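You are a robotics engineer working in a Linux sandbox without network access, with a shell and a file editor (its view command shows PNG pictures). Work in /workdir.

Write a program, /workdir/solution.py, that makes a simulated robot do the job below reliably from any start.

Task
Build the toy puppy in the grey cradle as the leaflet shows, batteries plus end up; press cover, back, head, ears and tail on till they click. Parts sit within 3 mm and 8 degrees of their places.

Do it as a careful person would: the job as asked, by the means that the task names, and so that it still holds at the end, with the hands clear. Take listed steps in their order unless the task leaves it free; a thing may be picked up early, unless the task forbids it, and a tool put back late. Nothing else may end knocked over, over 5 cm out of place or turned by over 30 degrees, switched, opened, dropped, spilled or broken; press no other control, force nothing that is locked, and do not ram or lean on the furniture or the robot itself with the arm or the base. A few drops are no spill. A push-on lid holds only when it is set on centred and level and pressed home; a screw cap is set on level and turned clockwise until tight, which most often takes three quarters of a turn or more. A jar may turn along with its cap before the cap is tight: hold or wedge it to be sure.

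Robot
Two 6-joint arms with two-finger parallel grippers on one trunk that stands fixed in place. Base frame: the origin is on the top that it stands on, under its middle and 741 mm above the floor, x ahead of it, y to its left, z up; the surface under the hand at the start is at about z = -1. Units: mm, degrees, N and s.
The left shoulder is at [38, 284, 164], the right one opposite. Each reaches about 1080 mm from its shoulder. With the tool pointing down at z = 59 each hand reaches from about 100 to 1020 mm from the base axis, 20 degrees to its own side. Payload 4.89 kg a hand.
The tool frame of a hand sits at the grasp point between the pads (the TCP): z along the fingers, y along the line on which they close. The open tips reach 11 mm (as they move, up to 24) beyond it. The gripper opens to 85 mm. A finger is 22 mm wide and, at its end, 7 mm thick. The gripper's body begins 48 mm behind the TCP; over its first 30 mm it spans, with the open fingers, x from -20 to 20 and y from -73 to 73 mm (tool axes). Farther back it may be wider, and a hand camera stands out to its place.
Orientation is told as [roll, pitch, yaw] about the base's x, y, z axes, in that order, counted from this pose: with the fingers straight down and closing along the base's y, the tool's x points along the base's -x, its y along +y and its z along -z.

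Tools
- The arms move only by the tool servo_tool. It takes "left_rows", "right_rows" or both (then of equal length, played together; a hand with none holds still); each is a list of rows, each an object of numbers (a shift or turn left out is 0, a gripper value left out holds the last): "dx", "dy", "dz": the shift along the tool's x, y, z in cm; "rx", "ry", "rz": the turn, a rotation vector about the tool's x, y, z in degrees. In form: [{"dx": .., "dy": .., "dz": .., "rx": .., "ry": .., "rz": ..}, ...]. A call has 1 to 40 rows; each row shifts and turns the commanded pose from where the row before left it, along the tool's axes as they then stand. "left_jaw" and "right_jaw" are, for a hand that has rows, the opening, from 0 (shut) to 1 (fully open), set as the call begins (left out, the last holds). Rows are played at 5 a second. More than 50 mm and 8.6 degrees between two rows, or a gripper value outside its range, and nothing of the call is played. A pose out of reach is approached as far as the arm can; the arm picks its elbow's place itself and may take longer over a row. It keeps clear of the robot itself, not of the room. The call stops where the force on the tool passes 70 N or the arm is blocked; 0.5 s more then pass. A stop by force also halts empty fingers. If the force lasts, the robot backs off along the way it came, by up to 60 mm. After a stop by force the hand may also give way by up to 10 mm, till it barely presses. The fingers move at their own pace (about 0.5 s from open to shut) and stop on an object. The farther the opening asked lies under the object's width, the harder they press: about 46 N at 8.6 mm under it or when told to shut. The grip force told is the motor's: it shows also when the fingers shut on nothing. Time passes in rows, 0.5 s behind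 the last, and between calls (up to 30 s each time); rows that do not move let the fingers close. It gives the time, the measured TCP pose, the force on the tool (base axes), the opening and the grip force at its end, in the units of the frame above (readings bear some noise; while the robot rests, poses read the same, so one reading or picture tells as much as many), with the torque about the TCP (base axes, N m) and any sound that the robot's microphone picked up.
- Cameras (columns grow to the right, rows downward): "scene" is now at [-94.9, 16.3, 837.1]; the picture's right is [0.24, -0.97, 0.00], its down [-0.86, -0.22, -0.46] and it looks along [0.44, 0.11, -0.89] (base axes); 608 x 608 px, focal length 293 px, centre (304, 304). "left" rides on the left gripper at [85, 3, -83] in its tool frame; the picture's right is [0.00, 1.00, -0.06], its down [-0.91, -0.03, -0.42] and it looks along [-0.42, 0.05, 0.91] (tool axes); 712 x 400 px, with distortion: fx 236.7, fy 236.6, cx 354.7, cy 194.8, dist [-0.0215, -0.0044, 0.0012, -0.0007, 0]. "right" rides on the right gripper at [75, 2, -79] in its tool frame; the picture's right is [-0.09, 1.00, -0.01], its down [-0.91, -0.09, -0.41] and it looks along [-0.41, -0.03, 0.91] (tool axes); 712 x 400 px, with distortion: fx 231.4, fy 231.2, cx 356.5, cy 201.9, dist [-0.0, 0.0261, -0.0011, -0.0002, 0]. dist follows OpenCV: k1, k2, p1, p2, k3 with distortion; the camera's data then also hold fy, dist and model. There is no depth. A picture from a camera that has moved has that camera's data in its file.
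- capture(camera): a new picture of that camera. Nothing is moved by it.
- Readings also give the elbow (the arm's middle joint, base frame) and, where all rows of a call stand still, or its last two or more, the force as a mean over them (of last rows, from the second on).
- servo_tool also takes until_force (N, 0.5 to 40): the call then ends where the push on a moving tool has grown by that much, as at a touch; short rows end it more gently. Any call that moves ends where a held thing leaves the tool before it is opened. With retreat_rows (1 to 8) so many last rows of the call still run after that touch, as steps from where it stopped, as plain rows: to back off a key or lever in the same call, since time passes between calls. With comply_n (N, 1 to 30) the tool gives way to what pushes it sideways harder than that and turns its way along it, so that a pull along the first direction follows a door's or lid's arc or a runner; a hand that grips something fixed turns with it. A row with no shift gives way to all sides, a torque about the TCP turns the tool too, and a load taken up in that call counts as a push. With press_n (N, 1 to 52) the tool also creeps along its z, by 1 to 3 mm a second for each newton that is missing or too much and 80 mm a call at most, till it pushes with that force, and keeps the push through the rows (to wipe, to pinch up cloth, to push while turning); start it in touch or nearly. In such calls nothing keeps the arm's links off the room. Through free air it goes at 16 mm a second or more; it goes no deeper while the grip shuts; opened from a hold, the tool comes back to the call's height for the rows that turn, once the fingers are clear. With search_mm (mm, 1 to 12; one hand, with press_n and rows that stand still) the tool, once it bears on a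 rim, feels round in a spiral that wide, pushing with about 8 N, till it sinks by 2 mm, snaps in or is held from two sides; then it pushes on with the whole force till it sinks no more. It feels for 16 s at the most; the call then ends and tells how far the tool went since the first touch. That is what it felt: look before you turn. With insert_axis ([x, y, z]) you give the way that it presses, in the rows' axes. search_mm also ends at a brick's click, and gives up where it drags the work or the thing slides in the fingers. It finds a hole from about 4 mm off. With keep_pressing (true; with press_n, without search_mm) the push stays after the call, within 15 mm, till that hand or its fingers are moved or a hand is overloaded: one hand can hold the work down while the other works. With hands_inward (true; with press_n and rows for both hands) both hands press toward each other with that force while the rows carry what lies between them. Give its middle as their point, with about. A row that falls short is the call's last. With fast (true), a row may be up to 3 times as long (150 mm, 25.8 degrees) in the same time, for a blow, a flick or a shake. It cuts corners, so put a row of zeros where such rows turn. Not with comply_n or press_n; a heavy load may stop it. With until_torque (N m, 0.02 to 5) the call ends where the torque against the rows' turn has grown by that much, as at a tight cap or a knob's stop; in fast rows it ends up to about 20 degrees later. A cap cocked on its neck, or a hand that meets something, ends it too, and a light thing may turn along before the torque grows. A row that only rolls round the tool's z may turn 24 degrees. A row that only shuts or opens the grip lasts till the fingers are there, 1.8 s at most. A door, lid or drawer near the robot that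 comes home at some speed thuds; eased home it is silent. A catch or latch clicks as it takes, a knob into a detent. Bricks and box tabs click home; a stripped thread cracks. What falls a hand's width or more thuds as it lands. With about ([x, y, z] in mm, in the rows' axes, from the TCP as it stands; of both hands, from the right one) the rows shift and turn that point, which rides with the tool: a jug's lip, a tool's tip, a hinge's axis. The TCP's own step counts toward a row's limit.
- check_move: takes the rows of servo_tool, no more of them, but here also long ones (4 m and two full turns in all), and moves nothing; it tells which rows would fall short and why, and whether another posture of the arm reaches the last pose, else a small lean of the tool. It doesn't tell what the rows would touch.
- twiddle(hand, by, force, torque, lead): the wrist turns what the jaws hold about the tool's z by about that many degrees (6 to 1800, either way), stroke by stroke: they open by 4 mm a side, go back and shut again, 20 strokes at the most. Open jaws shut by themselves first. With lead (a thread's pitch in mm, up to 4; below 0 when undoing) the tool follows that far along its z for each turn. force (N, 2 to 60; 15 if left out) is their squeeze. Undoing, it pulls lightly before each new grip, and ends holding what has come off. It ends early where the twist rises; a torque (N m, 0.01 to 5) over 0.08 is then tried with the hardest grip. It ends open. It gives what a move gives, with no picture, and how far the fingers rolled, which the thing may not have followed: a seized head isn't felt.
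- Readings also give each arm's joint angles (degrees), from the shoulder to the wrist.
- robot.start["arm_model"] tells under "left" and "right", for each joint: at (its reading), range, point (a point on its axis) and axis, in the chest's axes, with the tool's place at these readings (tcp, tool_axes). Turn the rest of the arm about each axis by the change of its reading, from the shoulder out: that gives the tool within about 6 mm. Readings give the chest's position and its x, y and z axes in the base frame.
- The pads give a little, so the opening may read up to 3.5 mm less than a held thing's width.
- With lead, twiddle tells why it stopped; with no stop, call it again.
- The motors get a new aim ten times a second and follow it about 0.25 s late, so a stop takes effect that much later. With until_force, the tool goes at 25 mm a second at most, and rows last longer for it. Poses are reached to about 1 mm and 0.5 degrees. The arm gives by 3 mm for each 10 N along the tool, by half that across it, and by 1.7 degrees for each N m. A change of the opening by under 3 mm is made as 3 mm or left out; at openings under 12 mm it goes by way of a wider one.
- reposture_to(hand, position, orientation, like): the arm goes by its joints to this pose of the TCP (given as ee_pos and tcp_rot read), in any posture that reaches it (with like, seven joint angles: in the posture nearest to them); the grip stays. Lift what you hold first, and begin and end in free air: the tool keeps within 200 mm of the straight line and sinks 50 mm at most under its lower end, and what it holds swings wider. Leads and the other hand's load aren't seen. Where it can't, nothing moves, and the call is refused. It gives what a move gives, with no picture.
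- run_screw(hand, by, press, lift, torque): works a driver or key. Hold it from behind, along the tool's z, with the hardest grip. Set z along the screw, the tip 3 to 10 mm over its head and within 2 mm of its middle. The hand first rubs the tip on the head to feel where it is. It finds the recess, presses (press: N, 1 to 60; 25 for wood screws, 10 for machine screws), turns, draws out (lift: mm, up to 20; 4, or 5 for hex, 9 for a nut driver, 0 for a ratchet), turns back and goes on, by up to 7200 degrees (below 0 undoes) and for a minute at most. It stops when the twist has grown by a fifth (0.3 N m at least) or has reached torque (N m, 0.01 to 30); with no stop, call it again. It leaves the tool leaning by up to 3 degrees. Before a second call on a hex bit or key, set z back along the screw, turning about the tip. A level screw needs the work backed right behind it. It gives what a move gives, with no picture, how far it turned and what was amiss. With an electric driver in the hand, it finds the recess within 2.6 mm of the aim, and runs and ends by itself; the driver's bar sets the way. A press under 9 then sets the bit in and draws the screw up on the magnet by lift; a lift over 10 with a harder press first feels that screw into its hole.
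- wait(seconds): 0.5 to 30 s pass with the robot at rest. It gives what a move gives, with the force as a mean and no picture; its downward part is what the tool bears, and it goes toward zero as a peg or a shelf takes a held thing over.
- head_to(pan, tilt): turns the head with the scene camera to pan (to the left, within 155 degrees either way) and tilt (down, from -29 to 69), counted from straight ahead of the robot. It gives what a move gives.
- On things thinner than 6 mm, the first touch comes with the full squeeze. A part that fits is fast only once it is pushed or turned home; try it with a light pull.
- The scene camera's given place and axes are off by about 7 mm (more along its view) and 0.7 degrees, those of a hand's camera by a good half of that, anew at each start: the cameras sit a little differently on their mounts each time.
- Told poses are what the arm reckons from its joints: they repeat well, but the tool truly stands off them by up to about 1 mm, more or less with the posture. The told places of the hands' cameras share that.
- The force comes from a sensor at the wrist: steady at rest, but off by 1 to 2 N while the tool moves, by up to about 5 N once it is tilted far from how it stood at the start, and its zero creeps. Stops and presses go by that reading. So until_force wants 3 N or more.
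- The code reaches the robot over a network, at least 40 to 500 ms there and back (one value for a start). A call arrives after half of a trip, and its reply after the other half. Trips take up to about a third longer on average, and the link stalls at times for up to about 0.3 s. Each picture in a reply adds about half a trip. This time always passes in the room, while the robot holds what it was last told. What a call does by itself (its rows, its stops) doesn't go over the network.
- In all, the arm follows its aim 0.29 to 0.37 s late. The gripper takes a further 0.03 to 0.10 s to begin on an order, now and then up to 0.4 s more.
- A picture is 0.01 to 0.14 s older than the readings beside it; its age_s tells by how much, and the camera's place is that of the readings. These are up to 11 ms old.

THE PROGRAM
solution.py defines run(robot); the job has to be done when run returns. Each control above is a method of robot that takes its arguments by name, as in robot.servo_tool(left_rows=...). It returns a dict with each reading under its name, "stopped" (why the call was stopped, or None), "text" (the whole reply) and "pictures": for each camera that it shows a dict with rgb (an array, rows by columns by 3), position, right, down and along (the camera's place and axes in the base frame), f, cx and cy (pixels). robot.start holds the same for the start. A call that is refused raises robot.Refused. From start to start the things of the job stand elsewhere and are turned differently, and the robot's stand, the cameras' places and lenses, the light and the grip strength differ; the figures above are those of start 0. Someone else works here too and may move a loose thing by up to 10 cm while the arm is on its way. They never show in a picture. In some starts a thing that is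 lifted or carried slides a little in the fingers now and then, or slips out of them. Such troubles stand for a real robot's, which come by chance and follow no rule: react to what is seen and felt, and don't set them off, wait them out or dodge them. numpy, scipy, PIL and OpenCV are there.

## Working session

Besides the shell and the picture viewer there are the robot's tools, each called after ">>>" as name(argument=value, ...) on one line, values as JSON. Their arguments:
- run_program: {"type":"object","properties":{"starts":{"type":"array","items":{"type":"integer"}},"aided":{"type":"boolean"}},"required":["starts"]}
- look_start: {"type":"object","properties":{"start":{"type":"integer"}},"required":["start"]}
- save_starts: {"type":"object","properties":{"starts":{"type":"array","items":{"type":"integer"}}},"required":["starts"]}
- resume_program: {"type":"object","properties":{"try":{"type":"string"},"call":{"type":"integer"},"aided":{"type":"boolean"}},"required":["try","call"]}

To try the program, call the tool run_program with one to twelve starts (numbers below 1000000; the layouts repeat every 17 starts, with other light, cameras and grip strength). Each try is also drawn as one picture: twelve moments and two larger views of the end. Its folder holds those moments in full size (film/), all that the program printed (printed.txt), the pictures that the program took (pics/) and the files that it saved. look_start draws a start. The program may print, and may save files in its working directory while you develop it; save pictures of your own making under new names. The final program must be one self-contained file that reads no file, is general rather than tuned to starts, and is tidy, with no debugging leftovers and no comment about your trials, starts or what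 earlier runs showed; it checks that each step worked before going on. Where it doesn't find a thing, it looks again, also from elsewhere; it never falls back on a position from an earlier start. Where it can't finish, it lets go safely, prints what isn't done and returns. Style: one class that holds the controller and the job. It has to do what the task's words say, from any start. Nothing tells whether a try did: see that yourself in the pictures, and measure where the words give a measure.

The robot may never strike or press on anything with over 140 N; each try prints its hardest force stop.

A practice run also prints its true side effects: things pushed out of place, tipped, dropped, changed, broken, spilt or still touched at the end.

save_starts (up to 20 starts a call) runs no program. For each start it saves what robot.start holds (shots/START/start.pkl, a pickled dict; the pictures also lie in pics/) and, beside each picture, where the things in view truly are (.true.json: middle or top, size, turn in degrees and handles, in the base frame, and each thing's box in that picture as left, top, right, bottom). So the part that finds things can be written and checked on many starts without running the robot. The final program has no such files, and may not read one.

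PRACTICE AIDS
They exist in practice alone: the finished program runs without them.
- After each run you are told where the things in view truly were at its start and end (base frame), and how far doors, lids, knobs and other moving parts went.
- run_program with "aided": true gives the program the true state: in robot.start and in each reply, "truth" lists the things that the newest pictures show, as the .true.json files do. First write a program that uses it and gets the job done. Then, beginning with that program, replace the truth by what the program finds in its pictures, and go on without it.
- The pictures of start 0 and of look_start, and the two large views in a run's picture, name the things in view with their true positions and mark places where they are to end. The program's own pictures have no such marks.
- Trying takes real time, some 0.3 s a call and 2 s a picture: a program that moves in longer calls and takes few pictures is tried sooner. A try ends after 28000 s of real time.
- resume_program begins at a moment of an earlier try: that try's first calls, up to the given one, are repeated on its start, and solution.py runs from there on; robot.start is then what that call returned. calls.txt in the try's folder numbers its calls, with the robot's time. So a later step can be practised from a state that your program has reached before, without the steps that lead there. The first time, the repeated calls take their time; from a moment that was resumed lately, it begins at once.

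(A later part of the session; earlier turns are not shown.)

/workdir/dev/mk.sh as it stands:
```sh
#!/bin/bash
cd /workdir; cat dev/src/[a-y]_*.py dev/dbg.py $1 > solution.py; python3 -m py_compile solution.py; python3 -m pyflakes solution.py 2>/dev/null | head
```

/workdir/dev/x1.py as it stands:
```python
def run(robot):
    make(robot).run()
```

```bash
cd /workdir && cat dev/src/p_job.py; cat dev/dbg.py
```

```text
    # ---- picking up and setting down

    def confirm(self, view, part, reach):
        """Checks by a new picture that a part is still where it was, and corrects its pose."""
        self.forget(part)
        fit = self.measure([view], part, leeway(part, 2, 0, 0, 8))
        rivals = []
        if reach and upright(part.pose) and part.pose[2, 3] < self.table + RIM:
            rivals = self.candidates([view], part.kind, shift(*middle_of(part)), reach, 1)
        if reach or fit.exposed:
            if (fit.match < (PLAUSIBLE if reach else 0.6) or norm(fit.x[:2]) > 3 or abs(fit.x[5]) > 12
                    or any(rival.fit.match > 1.2 * fit.match and not agree(rival.fit, fit) for rival in rivals)):
                raise RuntimeError('it is no longer where it was')
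            part.pose = fit.pose
        self.loose.append(part)

    def confirm_neighbours(self, view, part):
        """Checks by a picture that nothing has been moved round a part, perhaps into the fingers' way."""
        for thing in self.loose:
            if thing is not part and norm(middle_of(thing) - middle_of(part)) < 170:
                fit = self.measure([view], thing, leeway(thing, 2, 0, 0, 8))
                if fit.exposed and fit.match < 0.55:
                    self.spot = middle_of(thing)
                    self.forget(thing)
                    raise RuntimeError(f'the {thing.kind} beside it has been moved')

    def pick(self, plan):
        hand, hold, part = plan.hand, plan.hold, plan.part
        self.spot = middle_of(part)
        self.failed_grips.append(part.pose @ hold.tool)
        self.make_way(hand, plan.stow)
        self.go(hand, self.clear_above(part.pose @ hold.tool, self.own_boxes(hand)), 76)
        view = self.look(hand)
        self.confirm(view, part, 60)
        self.confirm_neighbours(view, part)
        goal = part.pose @ hold.tool
        self.move(hand, shift(z=(self.aim[hand] - goal)[2, 3] - 4) @ goal, opening=plan.opening)
        if not self.move(hand, goal, 5, until_force=5):
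            self.forget(part)
            raise RuntimeError('the fingers met something on their way down')
        self.confirm(self.look(hand), part, 0)
        self.play(hand, [self.aim[hand]] * 4, 0)
        self.forget(part)
        if not -6 < self.opening(hand) - hold.width < 3:
            self.move(hand, self.aim[hand], opening=plan.opening)
            raise RuntimeError('the fingers did not close on it as they should')
        self.held = Record(hand=hand, part=part, pose=inv(self.tool(hand)) @ part.pose, hold=hold)
        self.held.pose[1, 3] -= carry(self.held.pose, hold.point)[1]
        if not self.move(hand, shift(z=12) @ self.aim[hand], 5, until_force=20):
            self.let_go(plan.opening)
            raise RuntimeError('it is stuck')
        self.lift(hand)
        self.track_held()

    def measure_held(self, views, pose, slip, anchors=()):
        """Fits the held part to the views from a pose that has slipped; a wide swing counts against the match."""
        part = self.held.part
        pivot = shift(*carry(pose, self.held.hold.point)) @ attitude(views[0].tool)
        part.pose = about(pivot, slip) @ pose
        spread = [1.5, 1, 1.5, 1, 4, 1 if KINDS[part.kind].period == ROUND else 3 * len(views)]
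        fit = self.measure(views, part, spread, pivot, anchors)
        swung = norm(rotation_vector(inv(views[0].tool @ self.held.pose) @ fit.pose))
        fit.match /= 1 + max(0, swung - 8) / 55
        return fit

    def track_held(self, exactly=False, least=0.4):
        """Sees how the held part lies in the fingers, also with the other camera if asked or in doubt."""
        held, own = self.held, self.look(self.held.hand)
        pose = own.tool @ held.pose
        fits = [self.measure_held([own], pose, slip) for slip in SLIPS]
        held.part.pose, best = pose, favourite(fits, 1.12)
        steady = best is fits[0] and best.match > PLAUSIBLE and norm(best.x[:3]) < 2 and norm(best.x[3:]) < 3
        if steady and not exactly:
            return best
        if not self.stowed and (side := self.watch(other(held.hand), held.part)):
            guesses = [pose] + [fit.pose for fit in distinct(fits)[:0 if steady else 6]]
            anchors = self.anchors(held.part)
            best = favourite([self.measure_held([own, side], guess, (-depth, 0, depth, 0, 0, 0), anchors)
                              for guess in guesses for depth in (0, 2.5, -2.5, 5, -5)], 1.05)
        else:
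            best = favourite(fits, 2)
        if best.match < least:
            raise RuntimeError('it does not lie in the fingers as it should')
        held.part.pose, held.pose = best.pose, inv(own.tool) @ best.pose
        return best

    def let_go(self, opening=None):
        """Opens the fingers a little and lifts the hand away; gives the part."""
        held, self.held = self.held, None
        held.part.pose = self.tool(held.hand) @ held.pose
        self.spot = middle_of(held.part)
        self.move(held.hand, self.aim[held.hand], opening=opening or held.hold.width + 7)
        self.loose.append(held.part)
        self.lift(held.hand)
        self.forget(held.part)
        self.move(held.hand, self.aim[held.hand], opening=76)
        return held.part

    def lower_and_let_go(self):
        """Lowers the held part onto whatever is under it."""
        hand = self.held.hand
        self.move(hand, shift(z=self.table - self.aim[hand][2, 3]) @ self.aim[hand], 1.5, until_force=4)
        self.let_go(self.held.hold.width + 12)

    def set_down(self, target):
        """Stands the held part at a pose on the table or in a tray."""
        held, hand = self.held, self.held.hand
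        goal = target @ inv(held.pose)
        self.make_way(hand)
        self.go(hand, self.clear_above(goal, self.own_boxes(hand)))
        self.track_held(least=0)
        if self.off_floor(target @ inv(held.pose), held.hold.width):
            goal = target @ inv(held.pose)
        self.move(hand, shift(z=12) @ goal, 5, until_force=5)
        self.lower_and_let_go()

    def set_aside(self):
        """Puts the held part on a free spot, as it is held."""
        held = self.held
        hold = Record(tool=inv(held.pose), width=held.hold.width)
        for rest in rests(held.part.kind, held.part.mesh) + [attitude(DOWN @ held.pose)]:
            target, room = self.first_fit(held.hand, hold, self.spare_places(held.part, rest), self.obstacles())
            if room:
                return self.set_down(target)
        raise RuntimeError('there is no place to set it down')

    # ---- putting together

    def press(self, hand, force):
        """Presses straight down, after giving way to what pushes the hand sideways."""
        push = (self.force(hand) - self.tare) * [1, 1, 0]
        aside = shift(*unit(push) * np.clip(0.22 * (norm(push) - 1.5), 0, 1.2 * (force > 1))) @ self.aim[hand]
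        self.play(hand, [aside] * 8, press_n=float(min(force + max(self.tare[2], 0), 52)),
                  insert_axis=(-aside[2, :3]).tolist())

    def press_till_click(self, hand, lowest):
        """Presses harder and harder until a click is heard or the hand has sunk too far, and eases off."""
        for force in (10, 17, 24, 31, 38, 45, 52):
            if self.snapped or self.tool(hand)[2, 3] < lowest:
                break
            self.press(hand, force)
        self.press(hand, 1)

    def line_up(self, seat, exactly):
        """The tool pose that brings the held part onto its seat, as the cameras see the two."""
        slack, held = self.track_held(exactly).slack, self.held
        tool = seat @ inv(held.pose)
        if (self.shaft_room(shift(z=2) @ tool, held.hold.width, 3, self.obstacles()) < 0.3
                or self.elbow_room(held.hand, tool, 60, rest_pose(other(held.hand))) < -2):
            raise RuntimeError('it has slid too far in the fingers')
        return slack @ tool

    def touch_down(self, hand, goal):
        """Brings a hand over a pose and lowers it till it touches; gives the height that is left."""
        raised = shift(z=2) @ self.aim[hand]
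        over = shift(z=(raised - goal)[2, 3]) @ goal
        self.play(hand, [raised, over, over] + leg_of_path(hand, over, shift(z=-4) @ goal, 2), until_force=5)
        return (self.tool(hand) - goal)[2, 3]

    def feel_for_seat(self, hand, goal, rim):
        """Tries spots farther and farther round the goal, then small turns, until the held part sinks in."""
        tried, pivot = [], goal @ self.held.pose
        for i, yaw in enumerate([0] * 14 + [6, -6]):
            if yaw:
                spot = about(pivot, (0, 0, 0, 0, 0, yaw)) @ min(tried[:14])[2]
            else:
                spot = shift(*carry(turn(z=137.5 * i), (0.55 * np.sqrt(i), 0, 0))) @ goal
            height = self.touch_down(hand, spot)
            if height < rim:
                return
            tried.append((height + 0.03 * i, i, spot))
        self.touch_down(hand, min(tried)[2])

    def insert(self, goal):
        """Lowers the held part into its seat and presses it home; tells whether it went in."""
        hand, sort = self.held.hand, KINDS[self.held.part.kind]
        rim = self.scale * sort.rim
        entered = max(2.5, rim - 1.5) if sort.crown else 2
        self.tare = self.force(hand)
        self.feel_for_seat(hand, goal, rim)
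        for force in (8, 11, 14, 18, 22, 22):
            self.press(hand, force)
            height = (self.tool(hand) - goal)[2, 3]
            if height < entered or (height > rim and not sort.crown):
                break
        inside = self.snapped or height < entered + 1
        if inside and sort.crown:
            self.press_till_click(hand, goal[2, 3] - 2)
        else:
            self.press(hand, 1)
        return inside

    def put(self, step, seat):
        """Puts the held part on its seat and checks that it is there."""
        hand, sort = self.held.hand, KINDS[step.name]
        over = shift(z=self.scale * sort.entry + 4)
        waiting = over @ seat @ (shift(y=13 * sort.outward) if sort.outward else shift(z=8))
        self.snapped = False
        self.make_way(hand)
        self.go(hand, self.clear_above(waiting @ inv(self.held.pose), self.own_boxes(hand)))
        for _ in range(3):
            self.line_up(seat, False)
            if not self.move(hand, waiting @ inv(self.held.pose), 5, until_force=5):
                self.lift(hand)
                continue
            goal, back = self.line_up(seat, True), self.aim[hand]
            if self.move(hand, over @ goal, 2, until_force=5) and self.insert(goal):
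                return self.check_seated(hand, self.let_go(), step, seat)
            self.move(hand, shift(z=(back - self.aim[hand])[2, 3]) @ self.aim[hand], 4)
            self.move(hand, back, 4)
        raise RuntimeError('it did not go into its seat')

    def inspect(self, part, seat):
        """Measures a part on the puppy with both cameras; tells whether it sits on its seat."""
        views, fits = [self.look(hand) for hand in HANDS], []
        for part.pose in seat, shift(z=4) @ seat, shift(z=9) @ seat:
            fits.append(self.measure(views, part, leeway(part, 2, 2, 3, 3), anchors=self.anchors(part)))
        best = favourite(fits, 1.08)
        part.pose, part.fit = best.pose, best
        return (best.match > 0.6 and norm(middle_of(part) - carry(seat, part.mesh.middle)) < 2.7
                and norm(rotation_vector(inv(seat) @ part.pose)) < 7)

    def press_on(self, hand, part):
        """Presses a part home with the tips of the shut fingers."""
        crown, obstacles = carry(part.pose, self.scale * np.array(KINDS[part.kind].crown)), self.obstacles(part)
        tools = [shift(*crown) @ turn(z=heading(part.pose) + yaw) @ DOWN @ shift(z=-tip_reach(0))
                 for yaw in (90, -90, 0, 180)]
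        self.make_way(hand)
        for tool in tools:
            if self.elbow_room(hand, tool, 90, None) > 6 and self.shaft_room(tool, 0, 0, obstacles) > 2:
                self.go(hand, self.clear_above(tool, self.own_boxes(hand)), 0)
                self.tare = self.force(hand)
                self.move(hand, shift(z=-12) @ tool, 3, until_force=5)
                self.press_till_click(hand, tool[2, 3] - 12)
                self.lift(hand)
                self.move(hand, self.aim[hand], opening=76)
                return

    def check_seated(self, hand, part, step, seat):
        """Counts a part as built if it sits on its seat and has clicked where it should."""
        seated = self.inspect(part, seat)
        if KINDS[part.kind].crown and not self.snapped and part.fit.match > 0.6 and part.pose[2, 2] > 0.99:
            self.loose.append(part)
            self.press_on(hand, part)
            self.forget(part)
        if not (seated or self.snapped):
            if part.fit.match > CONVINCING:
                self.loose.append(part)
            raise RuntimeError('it does not sit on its seat')
        part.step, part.clicked, part.pose = step, self.snapped, part.pose if seated else seat
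        self.built.append(part)

    def locked(self, part):
        """Whether a built part is held in place by a click, its own or another part's."""
        holder = {'battery': 'cover', 'collar': 'head'}.get(part.kind, 'back')
        return part.kind == 'belly' or part.clicked or (
            not KINDS[part.kind].crown and any(thing.kind == holder for thing in self.built))

    # ---- the job

    def steps_left(self):
        return [step for step in LEAFLET if not any(part.step is step for part in self.built)]

    def work_on(self, step):
        """Does a step, or else a move that prepares it."""
        if not self.in_stock(step.name):
            self.search(step.name)
        plan, direct = self.plan_step(step)
        self.pick(plan)
        if direct:
            self.put(step, plan.target)
        else:
            self.set_down(plan.target)
            self.survey(self.spot)
        self.failed_grips.pop()

    def recover(self):
        """Frees the hands after a trouble and sees how things lie now."""
        if held := self.held:
            if carry(self.tool(held.hand) @ held.pose, held.part.mesh.corners)[:, 2].min() < self.table + 18:
                self.lower_and_let_go()
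        for hand in HANDS:
            self.lift(hand)
        for hand in HANDS:
            self.make_way(hand)
        if self.held:
            self.set_aside()
        self.survey(self.spot)

    def build(self):
        self.find_furniture()
        self.take_stock()
        attempts, troubled = Counter(), False
        while steps := self.steps_left():
            attempts[id(steps[0])] += 1
            if attempts[id(steps[0])] > ATTEMPTS:
                raise RuntimeError(f'the {steps[0].name} could not be fitted')
            try:
                if troubled:
                    self.recover()
                    troubled = False
                self.work_on(self.steps_left()[0])
            except (RuntimeError, ValueError, self.robot.Refused) as trouble:
                print(f'{steps[0].name}: {trouble}; trying again')
                troubled = True

    def clear_hands(self):
        """Lets go of whatever is held and takes both hands away."""
        with suppress(RuntimeError, self.robot.Refused):
            if self.held:
                self.lift(self.held.hand)
                self.set_aside()
        with suppress(RuntimeError, self.robot.Refused):
            if self.held:
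                self.lower_and_let_go()
            for hand in HANDS:
                self.lift(hand)
            for hand in HANDS:
                self.make_way(hand)

    def run(self):
        try:
            self.build()
        except Exception as trouble:
            print(f'Stopped: {trouble}')
        self.clear_hands()
        undone = [f'{step.name} not fitted' for step in self.steps_left()]
        undone += [f'{part.kind} not clicked' for part in self.built if KINDS[part.kind].crown and not part.clicked]
        print('Not done: ' + ', '.join(undone) if undone else 'The puppy is built.')


import pickle, time, os, glob, traceback
np.set_printoptions(precision=2, suppress=True, linewidth=200)
LOG = open('log.txt', 'w')
def log(*a):
    print(*a, file=LOG, flush=True)
def pp(T):
    return '%s %s' % (T[:3, 3].round(1), rotation_vector(T).round(1))
def pt(T):
    l, y = lean_and_yaw(T); return '%s lean %s yaw %.1f' % (T[:3, 3].round(1), l[:2].round(1), y)
class Spy:
    def __init__(s, r): s.r = r; s.start = r.start; s.Refused = r.Refused; s.last = None; s.n = 0
    def __getattr__(s, k):
        def f(**kw):
            s.n += 1; s.last = getattr(s.r, k)(**kw); return s.last
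        return f
_fit = fit_edges
class Dbg(PuppyBuilder):
    shots = 0
    def look(s, hand):
        v = PuppyBuilder.look(s, hand); r = s.robot.last; v.name = 's%03d' % s.shots; v.truth = r.get('truth'); s.shots += 1
        p = dict(r['pictures'][hand], truth=r.get('truth'), cam=hand, tools={hand: v.tool, other(hand): s.tool(other(hand))}, jaws={hand: v.opening}, mount=v.mount,
                 things=[(t.kind, t.pose) for t in s.things()], scale=s.scale, held=s.held and (s.held.hand, s.held.part.kind, s.held.pose), table=s.table, trays=s.trays)
        p['rgb'] = cv2.imencode('.png', p['rgb'])[1]; pickle.dump(p, open(v.name + '.pkl', 'wb')); log('   look', v.name, hand, '#%d' % s.robot.n)
        return v
    def play(s, hand, poses, opening=None, **o):
        ok = PuppyBuilder.play(s, hand, poses, opening, **o); r = s.readings
        ex = {k: v for k, v in r.items() if not k.startswith(('left_', 'right_', 'chest', 'head', 'stopped')) and 'joints allow' not in k and k not in ('text', 'time', 'truth', 'pictures')}
        log('   #%d t%.0f' % (s.robot.n, r['time']), hand[0], len(poses), pt(poses[-1]), 'err', (s.tool(hand) - poses[-1])[:3, 3].round(1), 'F', s.force(hand), 'w', r[hand + '_grip_width'], {k: v for k, v in o.items() if k != 'insert_axis'} or '', '' if ok else 'NOT', (r['stopped'] or '').replace('the force on the tool changed by as much as was asked','FORCE')[:200], ex or '')
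        return ok
    def calibrate(s, views, pose, scale):
        global fit_edges
        def f(*a):
            r = _fit(*a); log('calib', len(views), r.weights.mean(), r.x[:19], 'slack', r.x[19:].reshape(-1, 3)[:-2].std(), r.x[-6:]); return r
        fit_edges = f; ok = PuppyBuilder.calibrate(s, views, pose, scale); fit_edges = _fit
        log('scale', s.scale * 170, ok and pp(s.cradle.pose), s.focal)
        return ok
    quiet = False
    def measure(s, views, part, *a, **k):
        f = PuppyBuilder.measure(s, views, part, *a, **k); c = shift(*part.pose[:3, 3])
        f.text = '%s %s x %s m %.2f %s' % (part.kind, ','.join(v.name for v in views), f.x.round(1), f.match, '' if (f.slack == np.eye(4)).all() else 'slack %s' % (inv(c) @ f.slack @ c)[:3, 3].round(1))
        if s.quiet is False: log('   fit', f.text)
        else: s.quiet.append(f)
        return f
    def hush(s, f, *a, **k):
        old, s.quiet = s.quiet, []
        try: return f(s, *a, **k)
        finally: s.fits, s.quiet = s.quiet, old
    def candidates(s, *a, **k):
        r = s.hush(PuppyBuilder.candidates, *a, **k)
        log('   cand', a[1], [(middle_of(p).round().tolist(), round(float(p.pose[2, 2]), 1), round(float(p.fit.match), 2)) for p in sorted(r, key=lambda p: -p.fit.match)[:3]]); return r
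    def track_held(s, exactly=False, **k):
        h = s.held; old = h.pose; r = None
        try: r = s.hush(PuppyBuilder.track_held, exactly, **k); return r
        finally:
            n = len(SLIPS); d = (carry(h.pose, h.hold.point) - carry(old, h.hold.point)).round(1), rotation_vector(h.pose @ inv(old)).round(1)
            if exactly and len(s.fits) <= n + 5:
                if r: log('   ' + r.text)
                log('LINE', [round(float(f.match), 2) for f in s.fits[n:] or s.fits[:1]], *d)
            else: log('TRACK' if h.pose is not old or not r else '   track', h.part.kind, 'first %.2f best %.2f' % (s.fits[0].match, max(f.match for f in s.fits[:n])), 'X' * exactly, 'stereo %.2f %.2f' % (s.fits[n].match, max(f.match for f in s.fits[n:])) if len(s.fits) > n else '', *d)
    def inspect(s, part, seat):
        r = s.hush(PuppyBuilder.inspect, part, seat); c = shift(*part.mesh.middle)
        log('INSPECT', part.kind, r, pp(inv(seat @ c) @ part.pose @ c), [round(float(f.match), 2) for f in s.fits], 'snap' * s.snapped); return r
    def survey(s, spot, *a, **k):
        log('SURVEY', spot.round(), s.missing()); s.hush(PuppyBuilder.survey, spot, *a, **k); log('SURVEYED', s.missing(), [(f.text[:3], round(float(f.match), 2)) for f in s.fits if f.exposed])
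    def touch_down(s, hand, goal):
        h = PuppyBuilder.touch_down(s, hand, goal); s.hs.append('touch:%.1f' % h); s.hand = hand; return h
    def insert(s, goal):
        s.goal = goal; s.hs = []
        try: return PuppyBuilder.insert(s, goal)
        finally: log('INSERT', ' '.join(s.hs), (s.tool(s.hand) - goal)[:2, 3].round(1))
    def press_on(s, hand, part):
        s.hs = []; s.save('press_on'); PuppyBuilder.press_on(s, hand, part); log('PRESS_ON', ' '.join(s.hs))
    def press(s, hand, force, **o):
        s.hand = hand
        if not s.hs: s.hs.append('touch:%.1f' % (s.tool(hand) - s.goal)[2, 3])
        PuppyBuilder.press(s, hand, force); s.hs.append('%s%d(%.0f):%.1f%s' % ('S' * len(o), force, s.force(hand)[2], (s.tool(hand) - s.goal)[2, 3], '*' * ('heard' in s.readings)))
    def save(s, tag):
        d = {k: v for k, v in s.__dict__.items() if k not in ('robot', 'readings', 'fits', 'bearings')}; d['steps'] = [next(i for i, q in enumerate(LEAFLET) if q is p.step) for p in s.built]
        pickle.dump(d, open('state_%d.pk' % s.robot.n, 'wb')); log('STATE', tag, s.robot.n)
    def pick(s, plan):
        log('PLAN #%d t%.0f cpu%.0f' % (s.robot.n, s.readings['time'], time.process_time()), plan.part.kind, pp(plan.part.pose), plan.hand, 'cost %.1f' % plan.cost, pt(plan.hold.tool), 'stow' * plan.stow, 'w %.1f open %.1f' % (plan.hold.width, plan.opening))
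        return PuppyBuilder.pick(s, plan)
    def work_on(s, step):
        s.save('work ' + step.name)
        try: return PuppyBuilder.work_on(s, step)
        except Exception as e:
            log('TROUBLE #%d' % s.robot.n, repr(e) if isinstance(e, RuntimeError) else traceback.format_exc()); raise
    def recover(s):
        s.save('recover')
        try: return PuppyBuilder.recover(s)
        except Exception as e:
            log('TROUBLE in recover #%d' % s.robot.n, repr(e) if isinstance(e, RuntimeError) else traceback.format_exc()); raise
def make(robot, state=None, cls=Dbg):
    if not state: return cls(Spy(robot))
    b = cls.__new__(cls); b.__dict__.update(pickle.load(open(state, 'rb'))); b.robot = Spy(robot); b.readings = robot.start; b.robot.n = int(state.split('_')[-1][:-3])
    b.meshes = make_meshes(b.scale); b.bearings = itertools.cycle((25, -25, 0, 0)); b.tare = np.zeros(3); b.__dict__.setdefault('moved_last', None); b.__dict__.setdefault('cast', dict.fromkeys(HANDS, 0))
    for t in b.things() + ([b.held.part] if b.held else []): t.mesh = b.meshes[t.kind]
    for p, i in zip(b.built, b.steps): p.step = LEAFLET[i]
    cls.find_furniture = cls.take_stock = lambda s: None
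    return b
```

```bash
cd /workdir && cp -r dev/src dev/src_v4 && bash dev/mk.sh dev/x1.py && df -h /workdir | tail -1 && du -sh runs
```

```text
/dev/vda        252G   15G   68G  18% /
13G	runs
```

>>> run_program(starts=[129,130,131,132,133,134,135,136,137,138])

```text
start 129: the program ran to its end; ended at 1114 s after 465 calls; force stops 0; side effects: none; picture: runs/034_start129/film.png
truly, at the start (base frame, mm): belly shell middle [149.0, 191.0, 18.0], turned 90.0 degrees; tested gearbox middle [247.0, 161.0, 38.0], turned -144.0 degrees; green battery middle [459.0, -337.0, 23.0], turned -142.0 degrees; green battery middle [423.0, -380.0, 23.0], turned -106.0 degrees; left leg middle [352.0, -384.0, 37.0], turned -102.0 degrees; left leg middle [228.0, -358.0, 37.0], turned 144.0 degrees; right leg middle [378.0, -307.0, 37.0], turned -79.0 degrees; right leg middle [281.0, -292.0, 37.0], turned -86.0 degrees; red collar middle [364.0, -501.0, 1.0], turned 17.0 degrees; battery cover middle [418.0, -438.0, 7.0], turned 99.0 degrees; back shell middle [337.0, 202.0, 41.0], turned 103.0 degrees; puppy head middle [243.0, 294.0, 24.0], turned -154.0 degrees; brown ear middle [209.0, -429.0, 12.0], turned 9.0 degrees; brown ear middle [254.0, -458.0, 12.0], turned 6.0 degrees; puppy tail middle [323.0, -460.0, 21.0], turned -69.0 degrees; puppy leaflet middle [632.0, -135.0, 129.0], turned -90.0 degrees
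truly, at the end (base frame, mm): belly shell middle [310.0, -81.0, 66.0], turned -89.0 degrees; left leg middle [271.0, -23.0, 42.0], turned -88.0 degrees; left leg middle [274.0, -134.0, 42.0], turned -89.0 degrees; right leg middle [346.0, -20.0, 42.0], turned -87.0 degrees; right leg middle [349.0, -133.0, 42.0], turned -88.0 degrees; red collar middle [308.0, -23.0, 148.0], turned 9.0 degrees; back shell middle [310.0, -81.0, 121.0], turned -89.0 degrees; puppy head middle [308.0, -10.0, 181.0], turned -89.0 degrees; brown ear middle [323.0, -25.0, 218.0], turned -89.0 degrees; brown ear middle [295.0, -26.0, 218.0], turned 91.0 degrees; puppy tail middle [312.0, -149.0, 168.0], turned -89.0 degrees; limb tray middle [328.0, -397.0, -2.0], turned -114.0 degrees
The puppy is built.

start 130: the program ran to its end; ended at 1277 s after 483 calls; force stops 0; side effects: none; picture: runs/034_start130/film.png
truly, at the start (base frame, mm): belly shell middle [233.0, 258.0, 18.0], turned 96.0 degrees; tested gearbox middle [305.0, 187.0, 36.0], turned -166.0 degrees; green battery middle [431.0, -182.0, 23.0], turned 83.0 degrees; green battery middle [403.0, -236.0, 23.0], turned -136.0 degrees; left leg middle [334.0, -271.0, 35.0], turned -162.0 degrees; left leg middle [338.0, -223.0, 35.0], turned 107.0 degrees; right leg middle [261.0, -220.0, 35.0], turned -69.0 degrees; right leg middle [249.0, -305.0, 35.0], turned -96.0 degrees; red collar middle [412.0, -384.0, 4.0], turned -175.0 degrees; battery cover middle [399.0, -304.0, 8.0], turned 41.0 degrees; back shell middle [388.0, 237.0, 39.0], turned 75.0 degrees; puppy head middle [315.0, 299.0, 23.0], turned -123.0 degrees; brown ear middle [231.0, -375.0, 13.0], turned -44.0 degrees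; brown ear middle [321.0, -337.0, 13.0], turned -37.0 degrees; puppy tail middle [364.0, -369.0, 21.0], turned -100.0 degrees; puppy leaflet middle [616.0, 85.0, 134.0], turned -83.0 degrees
truly, at the end (base frame, mm): belly shell middle [311.0, -6.0, 59.0], turned -83.0 degrees; left leg middle [273.0, 42.0, 39.0], turned -84.0 degrees; left leg middle [285.0, -56.0, 39.0], turned -84.0 degrees; right leg middle [349.0, -48.0, 39.0], turned -84.0 degrees; right leg middle [337.0, 49.0, 39.0], turned -83.0 degrees; red collar middle [305.0, 46.0, 131.0], turned 81.0 degrees; back shell middle [311.0, -6.0, 108.0], turned -83.0 degrees; puppy head middle [304.0, 56.0, 161.0], turned -83.0 degrees; brown ear middle [318.0, 44.0, 193.0], turned 96.0 degrees; brown ear middle [294.0, 41.0, 193.0], turned 96.0 degrees; puppy tail middle [318.0, -66.0, 149.0], turned -83.0 degrees
back: it is no longer where it was; trying again
The puppy is built.

start 131: the program ran to its end; ended at 1230 s after 459 calls; force stops 0; side effects: none; picture: runs/034_start131/film.png
truly, at the start (base frame, mm): belly shell middle [265.0, 405.0, 20.0], turned -133.0 degrees; tested gearbox middle [313.0, 321.0, 37.0], turned -26.0 degrees; green battery middle [385.0, -170.0, 24.0], turned 89.0 degrees; green battery middle [384.0, -221.0, 24.0], turned -38.0 degrees; left leg middle [284.0, -175.0, 36.0], turned -26.0 degrees; left leg middle [174.0, -242.0, 37.0], turned 124.0 degrees; right leg middle [205.0, -167.0, 36.0], turned -78.0 degrees; right leg middle [252.0, -247.0, 36.0], turned 6.0 degrees; red collar middle [338.0, -357.0, 5.0], turned 138.0 degrees; battery cover middle [370.0, -292.0, 10.0], turned -32.0 degrees; back shell middle [403.0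, 325.0, 40.0], turned 63.0 degrees; puppy head middle [370.0, 420.0, 25.0], turned -118.0 degrees; puppy tail middle [278.0, -317.0, 23.0], turned 32.0 degrees; puppy leaflet middle [630.0, 116.0, 127.0], turned -88.0 degrees
truly, at the end (base frame, mm): belly shell middle [306.0, 65.0, 60.0], turned -94.0 degrees; left leg middle [278.0, 119.0, 40.0], turned -94.0 degrees; left leg middle [270.0, 22.0, 40.0], turned -94.0 degrees; right leg middle [335.0, 17.0, 40.0], turned -96.0 degrees; right leg middle [342.0, 114.0, 40.0], turned -95.0 degrees; back shell middle [306.0, 65.0, 108.0], turned -94.0 degrees; puppy head middle [311.0, 126.0, 161.0], turned -95.0 degrees; brown ear middle [322.0, 112.0, 192.0], turned 85.0 degrees; brown ear middle [298.0, 114.0, 192.0], turned -93.0 degrees; puppy tail middle [301.0, 6.0, 149.0], turned -95.0 degrees; body tray middle [331.0, 361.0, 3.0], turned -124.0 degrees
The puppy is built.

start 132: the program ran to its end; ended at 1296 s after 495 calls; force stops 0; side effects: none; picture: runs/034_start132/film.png
truly, at the start (base frame, mm): belly shell middle [224.0, 330.0, 21.0], turned 89.0 degrees; tested gearbox middle [298.0, 278.0, 40.0], turned -10.0 degrees; green battery middle [369.0, -148.0, 25.0], turned 179.0 degrees; green battery middle [368.0, -192.0, 25.0], turned -143.0 degrees; left leg middle [282.0, -171.0, 39.0], turned 87.0 degrees; left leg middle [194.0, -281.0, 39.0], turned 46.0 degrees; right leg middle [185.0, -192.0, 39.0], turned 98.0 degrees; right leg middle [286.0, -263.0, 39.0], turned 37.0 degrees; red collar middle [384.0, -366.0, 5.0], turned 156.0 degrees; battery cover middle [371.0, -252.0, 10.0], turned -168.0 degrees; back shell middle [409.0, 315.0,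 43.0], turned 87.0 degrees; puppy head middle [326.0, 380.0, 26.0], turned -15.0 degrees; brown ear middle [246.0, -338.0, 15.0], turned 34.0 degrees; puppy tail middle [316.0, -353.0, 24.0], turned 134.0 degrees; puppy leaflet middle [642.0, -73.0, 118.0], turned -98.0 degrees; limb tray middle [288.0, -266.0, 2.0], turned -87.0 degrees
truly, at the end (base frame, mm): belly shell middle [335.0, 17.0, 66.0], turned -91.0 degrees; left leg middle [299.0, 74.0, 43.0], turned -89.0 degrees; left leg middle [298.0, -33.0, 43.0], turned -90.0 degrees; right leg middle [370.0, -33.0, 43.0], turned -91.0 degrees; right leg middle [371.0, 73.0, 43.0], turned -91.0 degrees; back shell middle [335.0, 17.0, 119.0], turned -91.0 degrees; puppy head middle [336.0, 85.0, 176.0], turned -91.0 degrees; brown ear middle [323.0, 71.0, 211.0], turned -90.0 degrees; brown ear middle [349.0, 70.0, 211.0], turned 89.0 degrees; puppy tail middle [334.0, -48.0, 164.0], turned -91.0 degrees; body tray middle [310.0, 325.0, 2.0], turned -93.0 degrees
The puppy is built.

start 133: the program ran to its end; ended at 1412 s after 502 calls; force stops 0; side effects: none; picture: runs/034_start133/film.png
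truly, at the start (base frame, mm): belly shell middle [212.0, 245.0, 15.0], turned -83.0 degrees; tested gearbox middle [293.0, 225.0, 34.0], turned -158.0 degrees; green battery middle [399.0, -275.0, 20.0], turned 124.0 degrees; green battery middle [443.0, -298.0, 20.0], turned 9.0 degrees; left leg middle [261.0, -352.0, 33.0], turned -69.0 degrees; left leg middle [343.0, -289.0, 33.0], turned -132.0 degrees; right leg middle [297.0, -410.0, 33.0], turned 138.0 degrees; right leg middle [339.0, -368.0, 33.0], turned 178.0 degrees; red collar middle [473.0, -396.0, -1.0], turned 58.0 degrees; battery cover middle [445.0, -357.0, 4.0], turned -50.0 degrees; back shell middle [370.0, 278.0, 37.0], turned 96.0 degrees; puppy head middle [284.0, 345.0, 21.0], turned 93.0 degrees; brown ear middle [308.0, -500.0, 9.0], turned 167.0 degrees; brown ear middle [357.0, -429.0, 9.0], turned 117.0 degrees; puppy tail middle [413.0, -427.0, 18.0], turned 92.0 degrees; puppy leaflet middle [641.0, -137.0, 116.0], turned -89.0 degrees
truly, at the end (base frame, mm): belly shell middle [309.0, -73.0, 60.0], turned -86.0 degrees; left leg middle [278.0, -126.0, 38.0], turned -85.0 degrees; left leg middle [269.0, -20.0, 38.0], turned -85.0 degrees; right leg middle [340.0, -15.0, 38.0], turned -86.0 degrees; right leg middle [349.0, -121.0, 38.0], turned -86.0 degrees; red collar middle [305.0, -17.0, 138.0], turned 52.0 degrees; back shell middle [309.0, -73.0, 113.0], turned -86.0 degrees; puppy head middle [305.0, -6.0, 170.0], turned -87.0 degrees; brown ear middle [319.0, -20.0, 205.0], turned 95.0 degrees; brown ear middle [292.0, -21.0, 205.0], turned -87.0 degrees; puppy tail middle [314.0, -138.0, 157.0], turned -86.0 degrees; limb tray middle [368.0, -376.0, -3.0],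 turned -63.0 degrees
head: row 2 steps farther than a row can; nothing moved; trying again
The puppy is built.

start 134: the program ran to its end; ended at 1050 s after 439 calls; force stops 0; side effects: none; picture: runs/034_start134/film.png
truly, at the start (base frame, mm): belly shell middle [226.0, -414.0, 19.0], turned 89.0 degrees; tested gearbox middle [300.0, -454.0, 38.0], turned 11.0 degrees; green battery middle [393.0, 280.0, 24.0], turned -43.0 degrees; green battery middle [365.0, 213.0, 24.0], turned 143.0 degrees; left leg middle [272.0, 280.0, 37.0], turned -179.0 degrees; left leg middle [280.0, 209.0, 37.0], turned 118.0 degrees; right leg middle [200.0, 298.0, 37.0], turned -101.0 degrees; right leg middle [176.0, 190.0, 37.0], turned -135.0 degrees; red collar middle [374.0, 79.0, 3.0], turned -125.0 degrees; battery cover middle [360.0, 138.0, 8.0], turned 57.0 degrees; back shell middle [389.0, -386.0, 41.0], turned 81.0 degrees; puppy head middle [317.0, -309.0, 25.0], turned 158.0 degrees; brown ear middle [138.0, 128.0, 13.0], turned 121.0 degrees; brown ear middle [212.0, 119.0, 13.0], turned 129.0 degrees; puppy tail middle [301.0, 121.0, 22.0], turned -178.0 degrees; puppy leaflet middle [582.0, -182.0, 119.0], turned -84.0 degrees
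truly, at the end (base frame, mm): belly shell middle [287.0, -124.0, 63.0], turned -89.0 degrees; left leg middle [251.0, -69.0, 41.0], turned -88.0 degrees; left leg middle [253.0, -173.0, 41.0], turned -89.0 degrees; right leg middle [323.0, -172.0, 41.0], turned -88.0 degrees; right leg middle [321.0, -68.0, 41.0], turned -89.0 degrees; red collar middle [286.0, -68.0, 140.0], turned -134.0 degrees; back shell middle [287.0, -124.0, 115.0], turned -89.0 degrees; puppy head middle [286.0, -57.0, 171.0], turned -89.0 degrees; brown ear middle [300.0, -71.0, 205.0], turned 91.0 degrees; brown ear middle [274.0, -72.0, 206.0], turned -89.0 degrees; puppy tail middle [288.0, -187.0, 159.0], turned -89.0 degrees; body tray middle [308.0, -408.0, 1.0], turned -91.0 degrees
The puppy is built.

start 135: the program ran to its end; ended at 1188 s after 456 calls; force stops 0; side effects: none; picture: runs/034_start135/film.png
truly, at the start (base frame, mm): belly shell middle [226.0, 416.0, 24.0], turned -79.0 degrees; tested gearbox middle [313.0, 373.0, 44.0], turned 12.0 degrees; green battery middle [322.0, -103.0, 29.0], turned 66.0 degrees; green battery middle [352.0, -120.0, 29.0], turned -57.0 degrees; left leg middle [174.0, -86.0, 43.0], turned 45.0 degrees; left leg middle [259.0, -83.0, 43.0], turned 84.0 degrees; right leg middle [162.0, -185.0, 43.0], turned 175.0 degrees; right leg middle [225.0, -177.0, 43.0], turned -129.0 degrees; red collar middle [345.0, -271.0, 7.0], turned 76.0 degrees; battery cover middle [355.0, -192.0, 13.0], turned -136.0 degrees; back shell middle [371.0, 480.0, 47.0], turned 106.0 degrees; puppy head middle [287.0, 507.0, 30.0], turned 115.0 degrees; brown ear middle [157.0, -263.0, 18.0], turned -12.0 degrees; brown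 ear middle [207.0, -223.0, 18.0], turned -80.0 degrees; puppy tail middle [271.0, -232.0, 27.0], turned 58.0 degrees; puppy leaflet middle [593.0, 49.0, 127.0], turned -81.0 degrees
truly, at the end (base frame, mm): belly shell middle [291.0, 123.0, 71.0], turned -87.0 degrees; left leg middle [252.0, 180.0, 48.0], turned -87.0 degrees; left leg middle [257.0, 69.0, 48.0], turned -87.0 degrees; right leg middle [325.0, 184.0, 48.0], turned -87.0 degrees; right leg middle [331.0, 73.0, 48.0], turned -87.0 degrees; red collar middle [287.0, 182.0, 153.0], turned -151.0 degrees; back shell middle [291.0, 123.0, 126.0], turned -87.0 degrees; puppy head middle [287.0, 193.0, 186.0], turned -87.0 degrees; brown ear middle [302.0, 179.0, 222.0], turned -88.0 degrees; brown ear middle [274.0, 177.0, 222.0], turned -84.0 degrees; puppy tail middle [295.0, 55.0, 173.0], turned -87.0 degrees; body tray middle [304.0, 443.0, 4.0], turned -71.0 degrees
The puppy is built.

start 136: the program ran to its end; ended at 1044 s after 447 calls; force stops 0; side effects: none; picture: runs/034_start136/film.png
truly, at the start (base frame, mm): belly shell middle [232.0, 371.0, 23.0], turned -77.0 degrees; tested gearbox middle [334.0, 317.0, 41.0], turned 20.0 degrees; green battery middle [435.0, -95.0, 27.0], turned 139.0 degrees; green battery middle [464.0, -125.0, 27.0], turned -83.0 degrees; left leg middle [285.0, -132.0, 40.0], turned 111.0 degrees; left leg middle [295.0, -203.0, 40.0], turned 118.0 degrees; right leg middle [348.0, -90.0, 40.0], turned 12.0 degrees; right leg middle [363.0, -178.0, 40.0], turned -113.0 degrees; red collar middle [442.0, -252.0, 8.0], turned 98.0 degrees; battery cover middle [432.0, -200.0, 13.0], turned 13.0 degrees; back shell middle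 [394.0, 412.0, 44.0], turned 112.0 degrees; puppy head middle [289.0, 448.0, 28.0], turned -28.0 degrees; brown ear middle [286.0, -241.0, 18.0], turned -28.0 degrees; puppy tail middle [377.0, -268.0, 26.0], turned 137.0 degrees; puppy leaflet middle [636.0, 19.0, 127.0], turned -92.0 degrees; limb tray middle [365.0, -190.0, 6.0], turned -85.0 degrees
truly, at the end (base frame, mm): belly shell middle [304.0, 79.0, 66.0], turned -92.0 degrees; left leg middle [269.0, 33.0, 45.0], turned -92.0 degrees; left leg middle [272.0, 133.0, 44.0], turned -90.0 degrees; right leg middle [335.0, 31.0, 44.0], turned -91.0 degrees; right leg middle [338.0, 132.0, 44.0], turned -92.0 degrees; red collar middle [306.0, 132.0, 139.0], turned 111.0 degrees; back shell middle [304.0, 79.0, 115.0], turned -92.0 degrees; puppy head middle [305.0, 143.0, 169.0], turned -90.0 degrees; brown ear middle [318.0, 129.0, 202.0], turned 93.0 degrees; brown ear middle [293.0, 129.0, 202.0], turned 90.0 degrees; puppy tail middle [302.0, 18.0, 157.0], turned -92.0 degrees; body tray middle [319.0, 375.0, 6.0], turned -70.0 degrees
The puppy is built.

start 137: the program ran to its end; ended at 1121 s after 444 calls; force stops 0; side effects: none; picture: runs/034_start137/film.png
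truly, at the start (base frame, mm): belly shell middle [315.0, 422.0, 18.0], turned 58.0 degrees; tested gearbox middle [356.0, 340.0, 38.0], turned 169.0 degrees; green battery middle [360.0, -125.0, 23.0], turned 165.0 degrees; green battery middle [348.0, -183.0, 23.0], turned -156.0 degrees; left leg middle [308.0, -260.0, 37.0], turned -135.0 degrees; left leg middle [246.0, -320.0, 37.0], turned 14.0 degrees; right leg middle [266.0, -213.0, 37.0], turned -23.0 degrees; right leg middle [204.0, -250.0, 37.0], turned 124.0 degrees; red collar middle [469.0, -262.0, 1.0], turned 176.0 degrees; battery cover middle [387.0, -205.0, 6.0], turned -102.0 degrees; back shell middle [452.0, 329.0, 41.0], turned 54.0 degrees; puppy head middle [437.0, 431.0, 24.0], turned -153.0 degrees; brown ear middle [301.0, -392.0, 12.0], turned 79.0 degrees; brown ear middle [372.0, -341.0, 12.0], turned 34.0 degrees; puppy tail middle [380.0, -292.0, 21.0], turned -118.0 degrees; body tray middle [383.0, 376.0, -2.0], turned -124.0 degrees
truly, at the end (base frame, mm): belly shell middle [332.0, 65.0, 66.0], turned -95.0 degrees; left leg middle [300.0, 129.0, 42.0], turned -96.0 degrees; left leg middle [290.0, 17.0, 42.0], turned -96.0 degrees; right leg middle [364.0, 10.0, 42.0], turned -95.0 degrees; right leg middle [375.0, 122.0, 42.0], turned -95.0 degrees; back shell middle [332.0, 65.0, 122.0], turned -95.0 degrees; puppy head middle [338.0, 137.0, 182.0], turned -95.0 degrees; brown ear middle [351.0, 120.0, 219.0], turned 85.0 degrees; brown ear middle [323.0, 123.0, 219.0], turned 84.0 degrees; puppy tail middle [326.0, -3.0, 169.0], turned -95.0 degrees; body tray middle [384.0, 375.0, -2.0], turned -124.0 degrees
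The puppy is built.

start 138: the program ran to its end; ended at 1351 s after 470 calls; force stops 0; side effects: none; picture: runs/034_start138/film.png
truly, at the start (base frame, mm): belly shell middle [217.0, 340.0, 15.0], turned 90.0 degrees; tested gearbox middle [311.0, 245.0, 34.0], turned 3.0 degrees; green battery middle [444.0, -174.0, 19.0], turned 83.0 degrees; green battery middle [447.0, -212.0, 19.0], turned 99.0 degrees; left leg middle [234.0, -211.0, 33.0], turned 142.0 degrees; left leg middle [271.0, -279.0, 33.0], turned -2.0 degrees; right leg middle [319.0, -197.0, 33.0], turned -179.0 degrees; right leg middle [322.0, -281.0, 33.0], turned -168.0 degrees; red collar middle [429.0, -348.0, 0.0], turned -133.0 degrees; battery cover middle [440.0, -279.0, 5.0], turned -67.0 degrees; back shell middle [384.0, 331.0, 36.0], turned 79.0 degrees; puppy head middle [303.0, 408.0, 20.0], turned 115.0 degrees; brown ear middle [250.0, -349.0, 9.0], turned 20.0 degrees; brown ear middle [286.0, -347.0, 9.0], turned -91.0 degrees; puppy tail middle [380.0, -364.0, 18.0], turned -22.0 degrees; puppy leaflet middle [632.0, 5.0, 132.0], turned -79.0 degrees
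truly, at the end (base frame, mm): belly shell middle [322.0, 23.0, 58.0], turned -84.0 degrees; left leg middle [283.0, 74.0, 36.0], turned -83.0 degrees; left leg middle [293.0, -28.0, 36.0], turned -84.0 degrees; right leg middle [361.0, -21.0, 36.0], turned -84.0 degrees; red collar middle [317.0, 77.0, 133.0], turned 1.0 degrees; back shell middle [322.0, 23.0, 109.0], turned -84.0 degrees; puppy head middle [316.0, 88.0, 164.0], turned -84.0 degrees; brown ear middle [330.0, 76.0, 197.0], turned 96.0 degrees; brown ear middle [305.0, 73.0, 197.0], turned -82.0 degrees; puppy tail middle [328.0, -39.0, 152.0], turned -84.0 degrees; body tray middle [310.0, 324.0, -3.0], turned -91.0 degrees
The puppy is built.
```

```bash
cd /workdir && cat dev/ends.py && python3 dev/sm.py runs/034_* | grep -v " LINE \| TRACK " | cut -c1-220 | head -150
```

```text
import cv2,sys,numpy as np
ims=[]
for d in sys.argv[1:]:
    im=cv2.imread(d+'/film.png'); im=cv2.resize(im[-460:],None,fx=.4,fy=.4,interpolation=cv2.INTER_AREA); cv2.putText(im,d.split('start')[-1],(3,30),0,.6,(0,0,255),2); ims.append(im)
while len(ims)%3: ims.append(ims[0]*0)
cv2.imwrite('/tmp/a.jpg',np.vstack([np.hstack(ims[i:i+3]) for i in range(0,len(ims),3)]))
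== runs/034_start129
#411 ear SURVEY [405. -435. 13.] ['ear']
#411 ear SURVEYED [] []
#436 ear INSERT touch:5.3 touch:0.8 8(7):0.5 10(10):0.5 17(16):-0.8* 1(2):-0.6 [0.5 0.3]
worst [1.  1.4 1.8] co16 ba22 ta30 he27 ea23 ea16
== runs/034_start130
 SURVEY [317. 248. -5.] ['collar']
 SURVEYED ['collar'] [('bac', 2.64), ('bel', 2.48), ('gea', 2.07), ('hea', 2.43)]
 SURVEY [332. -291. -5.] ['collar']
 SURVEYED [] [('rig', 2.05), ('rig', 2.01), ('lef', 1.97), ('lef', 2.03), ('tai', 1.63), ('bat', 1.89), ('bat', 1.77), ('ear', 2.14
#60 belly INSERT touch:8.3 8(4):0.0 1(2):-0.1 [0.3 0.]
#135 battery INSERT touch:34.4 touch:2.5 8(7):2.4 11(11):2.4 14(14):2.4 18(18):2.3 22(22):2.3 22(22):2.3 1(4):2.3 [-1.8 -0.4]
#296 back TROUBLE #299 RuntimeError('it is no longer where it was')
#296 back SURVEY [388. 238. 38.] ['back']
#296 back SURVEYED [] [('hea', 2.28)]
#421 ear INSERT touch:6.9 touch:6.7 touch:1.3 8(7):1.0 10(9):1.0 17(16):0.6 24(23):-0.3* 1(4):-0.0 [-0.2 -0.4]
worst [1.4 1.4 1.5] co24 ba29 ta23 he29 ea23 ea15
== runs/034_start131
worst [0.9 1.8 1.8] co23 ba30 ta24 he27 ea23 ea16
== runs/034_start132
#67 gearbox #86 t252 l 8 [332.5 35.4 152.9] lean [-2.5 -2.] yaw 87.9 err [0.2 -0. -14.1] F [1.51 -0.19 0.74] w 40.8 {'press_n': 8.0} NOT
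#67 gearbox #87 t255 l 8 [332.9 35.4 138.8] lean [-2.7 -2.3] yaw 88.2 err [-0. -0.1 -14.1] F [3.17 0.08 1.17] w 40.8 {'press_n': 11.0} NOT
#67 gearbox INSERT touch:33.2 8(1):19.1 11(1):5.0 14(12):0.1 1(2):0.4 [0.4 0.7]
#94 battery INSERT touch:35.2 touch:35.2 touch:35.2 touch:35.1 touch:35.0 touch:35.3 touch:35.5 touch:35.4 touch:35.1 touch:34.8 touch:35.3 touch:35.2 touch:34.8 touch:35.1 touch:34.
#94 battery INSERT touch:35.8 touch:35.8 touch:35.8 touch:35.6 touch:35.8 touch:35.8 touch:0.8 8(7):0.7 1(1):0.8 [0.3 0.6]
#152 battery INSERT touch:35.3 touch:35.3 touch:35.2 touch:0.3 8(8):0.2 1(2):0.3 [0.8 0.5]
worst [1.2 2.  1.8] co23 ba29 ta23 he20 ea30 ea23
== runs/034_start133
#42 belly #61 t200 l 8 [312.4 -73.4 95.6] lean [-1.1 11.7] yaw -175.6 err [0.3 -0.2 -9.9] F [-0.7 1.36 4.04] w 45.9 {'press_n': 8.0} NOT
#42 belly INSERT touch:9.8 8(4):-0.1 1(1):-0.2 [-0. -0.2]
#355 head INSERT touch:10.2 touch:10.1 touch:10.1 touch:10.1 touch:10.1 touch:10.1 touch:10.1 touch:10.0 touch:10.0 touch:10.1 touch:10.0 touch:10.1 touch:10.0 touch:10.0 touch:10.
#355 head TROUBLE #388 Traceback (most recent call last):
#355 head File "solution.py", line 2028, in work_on
#355 head File "solution.py", line 1883, in work_on
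#355 head File "solution.py", line 1819, in put
#355 head File "solution.py", line 2012, in insert
#355 head File "solution.py", line 1792, in insert
#355 head File "solution.py", line 1780, in feel_for_seat
#355 head File "solution.py", line 2009, in touch_down
#355 head File "solution.py", line 1769, in touch_down
#355 head File "solution.py", line 1969, in play
#355 head File "solution.py", line 1031, in play
#355 head File "solution.py", line 1957, in f
#355 head SURVEY [164. 45. 17.] ['head']
#355 head SURVEYED [] [('col', 1.91)]
#436 ear INSERT touch:5.8 touch:5.8 touch:5.7 touch:5.7 touch:1.5 8(8):1.3 10(10):1.2 17(17):1.1 24(24):0.8 31(31):-0.5* 1(6):-0.2 [-1. 0.6]
worst [0.9 1.4 2. ] co16 ba22 ta23 he35 ea31 ea16
== runs/034_start134
#116 battery INSERT touch:34.2 touch:34.2 touch:0.2 8(8):0.1 1(2):0.1 [0.5 -0.6]
#246 right leg INSPECT right leg True [0.4 0.7 1.7] [-0.2 -0.3 0.4] [2.38, 2.37, 1.67]
worst [1.9 1.3 1.8] co23 ba15 ta30 he21 ea24 ea30
== runs/034_start135
#42 belly INSERT touch:9.0 8(1):0.5 1(0):0.5 [0.3 -0.1]
#68 gearbox #87 t253 l 8 [289.8 141.5 140.] lean [0.2 1.1] yaw 93.4 err [-0.4 -0.2 -13.7] F [3. -0.03 1.67] w 42.5 {'press_n': 8.0} NOT
#68 gearbox INSERT touch:13.4 8(2):-0.3 1(1):-0.2 [-0.3 0.4]
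#93 battery INSERT touch:37.3 touch:37.3 touch:37.2 touch:37.2 touch:37.5 touch:37.5 touch:1.2 8(7):1.2 1(2):1.2 [-0.5 1.4]
#253 right leg INSERT touch:19.9 touch:0.4 8(8):0.4 1(2):0.5 [-0.2 -0.4]
#420 ear PRESS_ON touch:23.0 10(9):22.4 17(16):21.2* 1(3):21.8
worst [1.3 1.4 1.6] co23 ba29 ta30 he20 ea24
== runs/034_start136
#300 tail INSERT touch:5.9 touch:1.4 8(7):1.2 10(10):1.2 17(16):1.1 24(24):1.0 31(30):-0.0* 1(5):0.1 [-0.6 -0.5]
#355 head INSERT touch:9.7 touch:9.5 touch:8.7 8(7):8.1 11(10):8.0 14(13):7.2 10(10):7.1 17(16):6.3 24(23):5.6 31(30):4.6 38(35):0.6* 1(6):0.7 [-0.5 -0.7]
#388 ear INSPECT ear True [-0.5 0.7 -1.7] [-0.8 -0.4 0.5] [2.23, 2.11, 1.42] snap
worst [1.9 1.7 1.6] co16 ba22 ta30 he35 ea16 ea30
== runs/034_start137
#42 belly INSERT touch:9.0 8(3):-0.3 1(1):-0.2 [0.3 -0.1]
#355 head INSERT touch:10.3 touch:8.3 8(6):7.5 10(8):6.4 17(16):5.5 24(22):4.4 31(27):0.1* 1(5):0.5 [-0.3 1.]
worst [1.  1.2 1.8] co10 ba29 ta30 he27 ea24 ea31
== runs/034_start138
#42 belly INSERT touch:3.6 8(5):0.0 1(1):0.3 [0.1 -0.4]
#196 left leg SURVEY [196. -105. 28.] ['left leg']
#196 left leg SURVEYED [] [('rig', 2.68)]
#380 head INSERT touch:9.4 touch:8.1 8(7):7.7 10(9):7.3 17(15):5.5 24(23):4.4 31(27):-0.1* 1(5):0.1 [-0. 0.5]
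worst [1.  1.4 2.1] co30 ba30 ta36 he27 ea17 ea16
```

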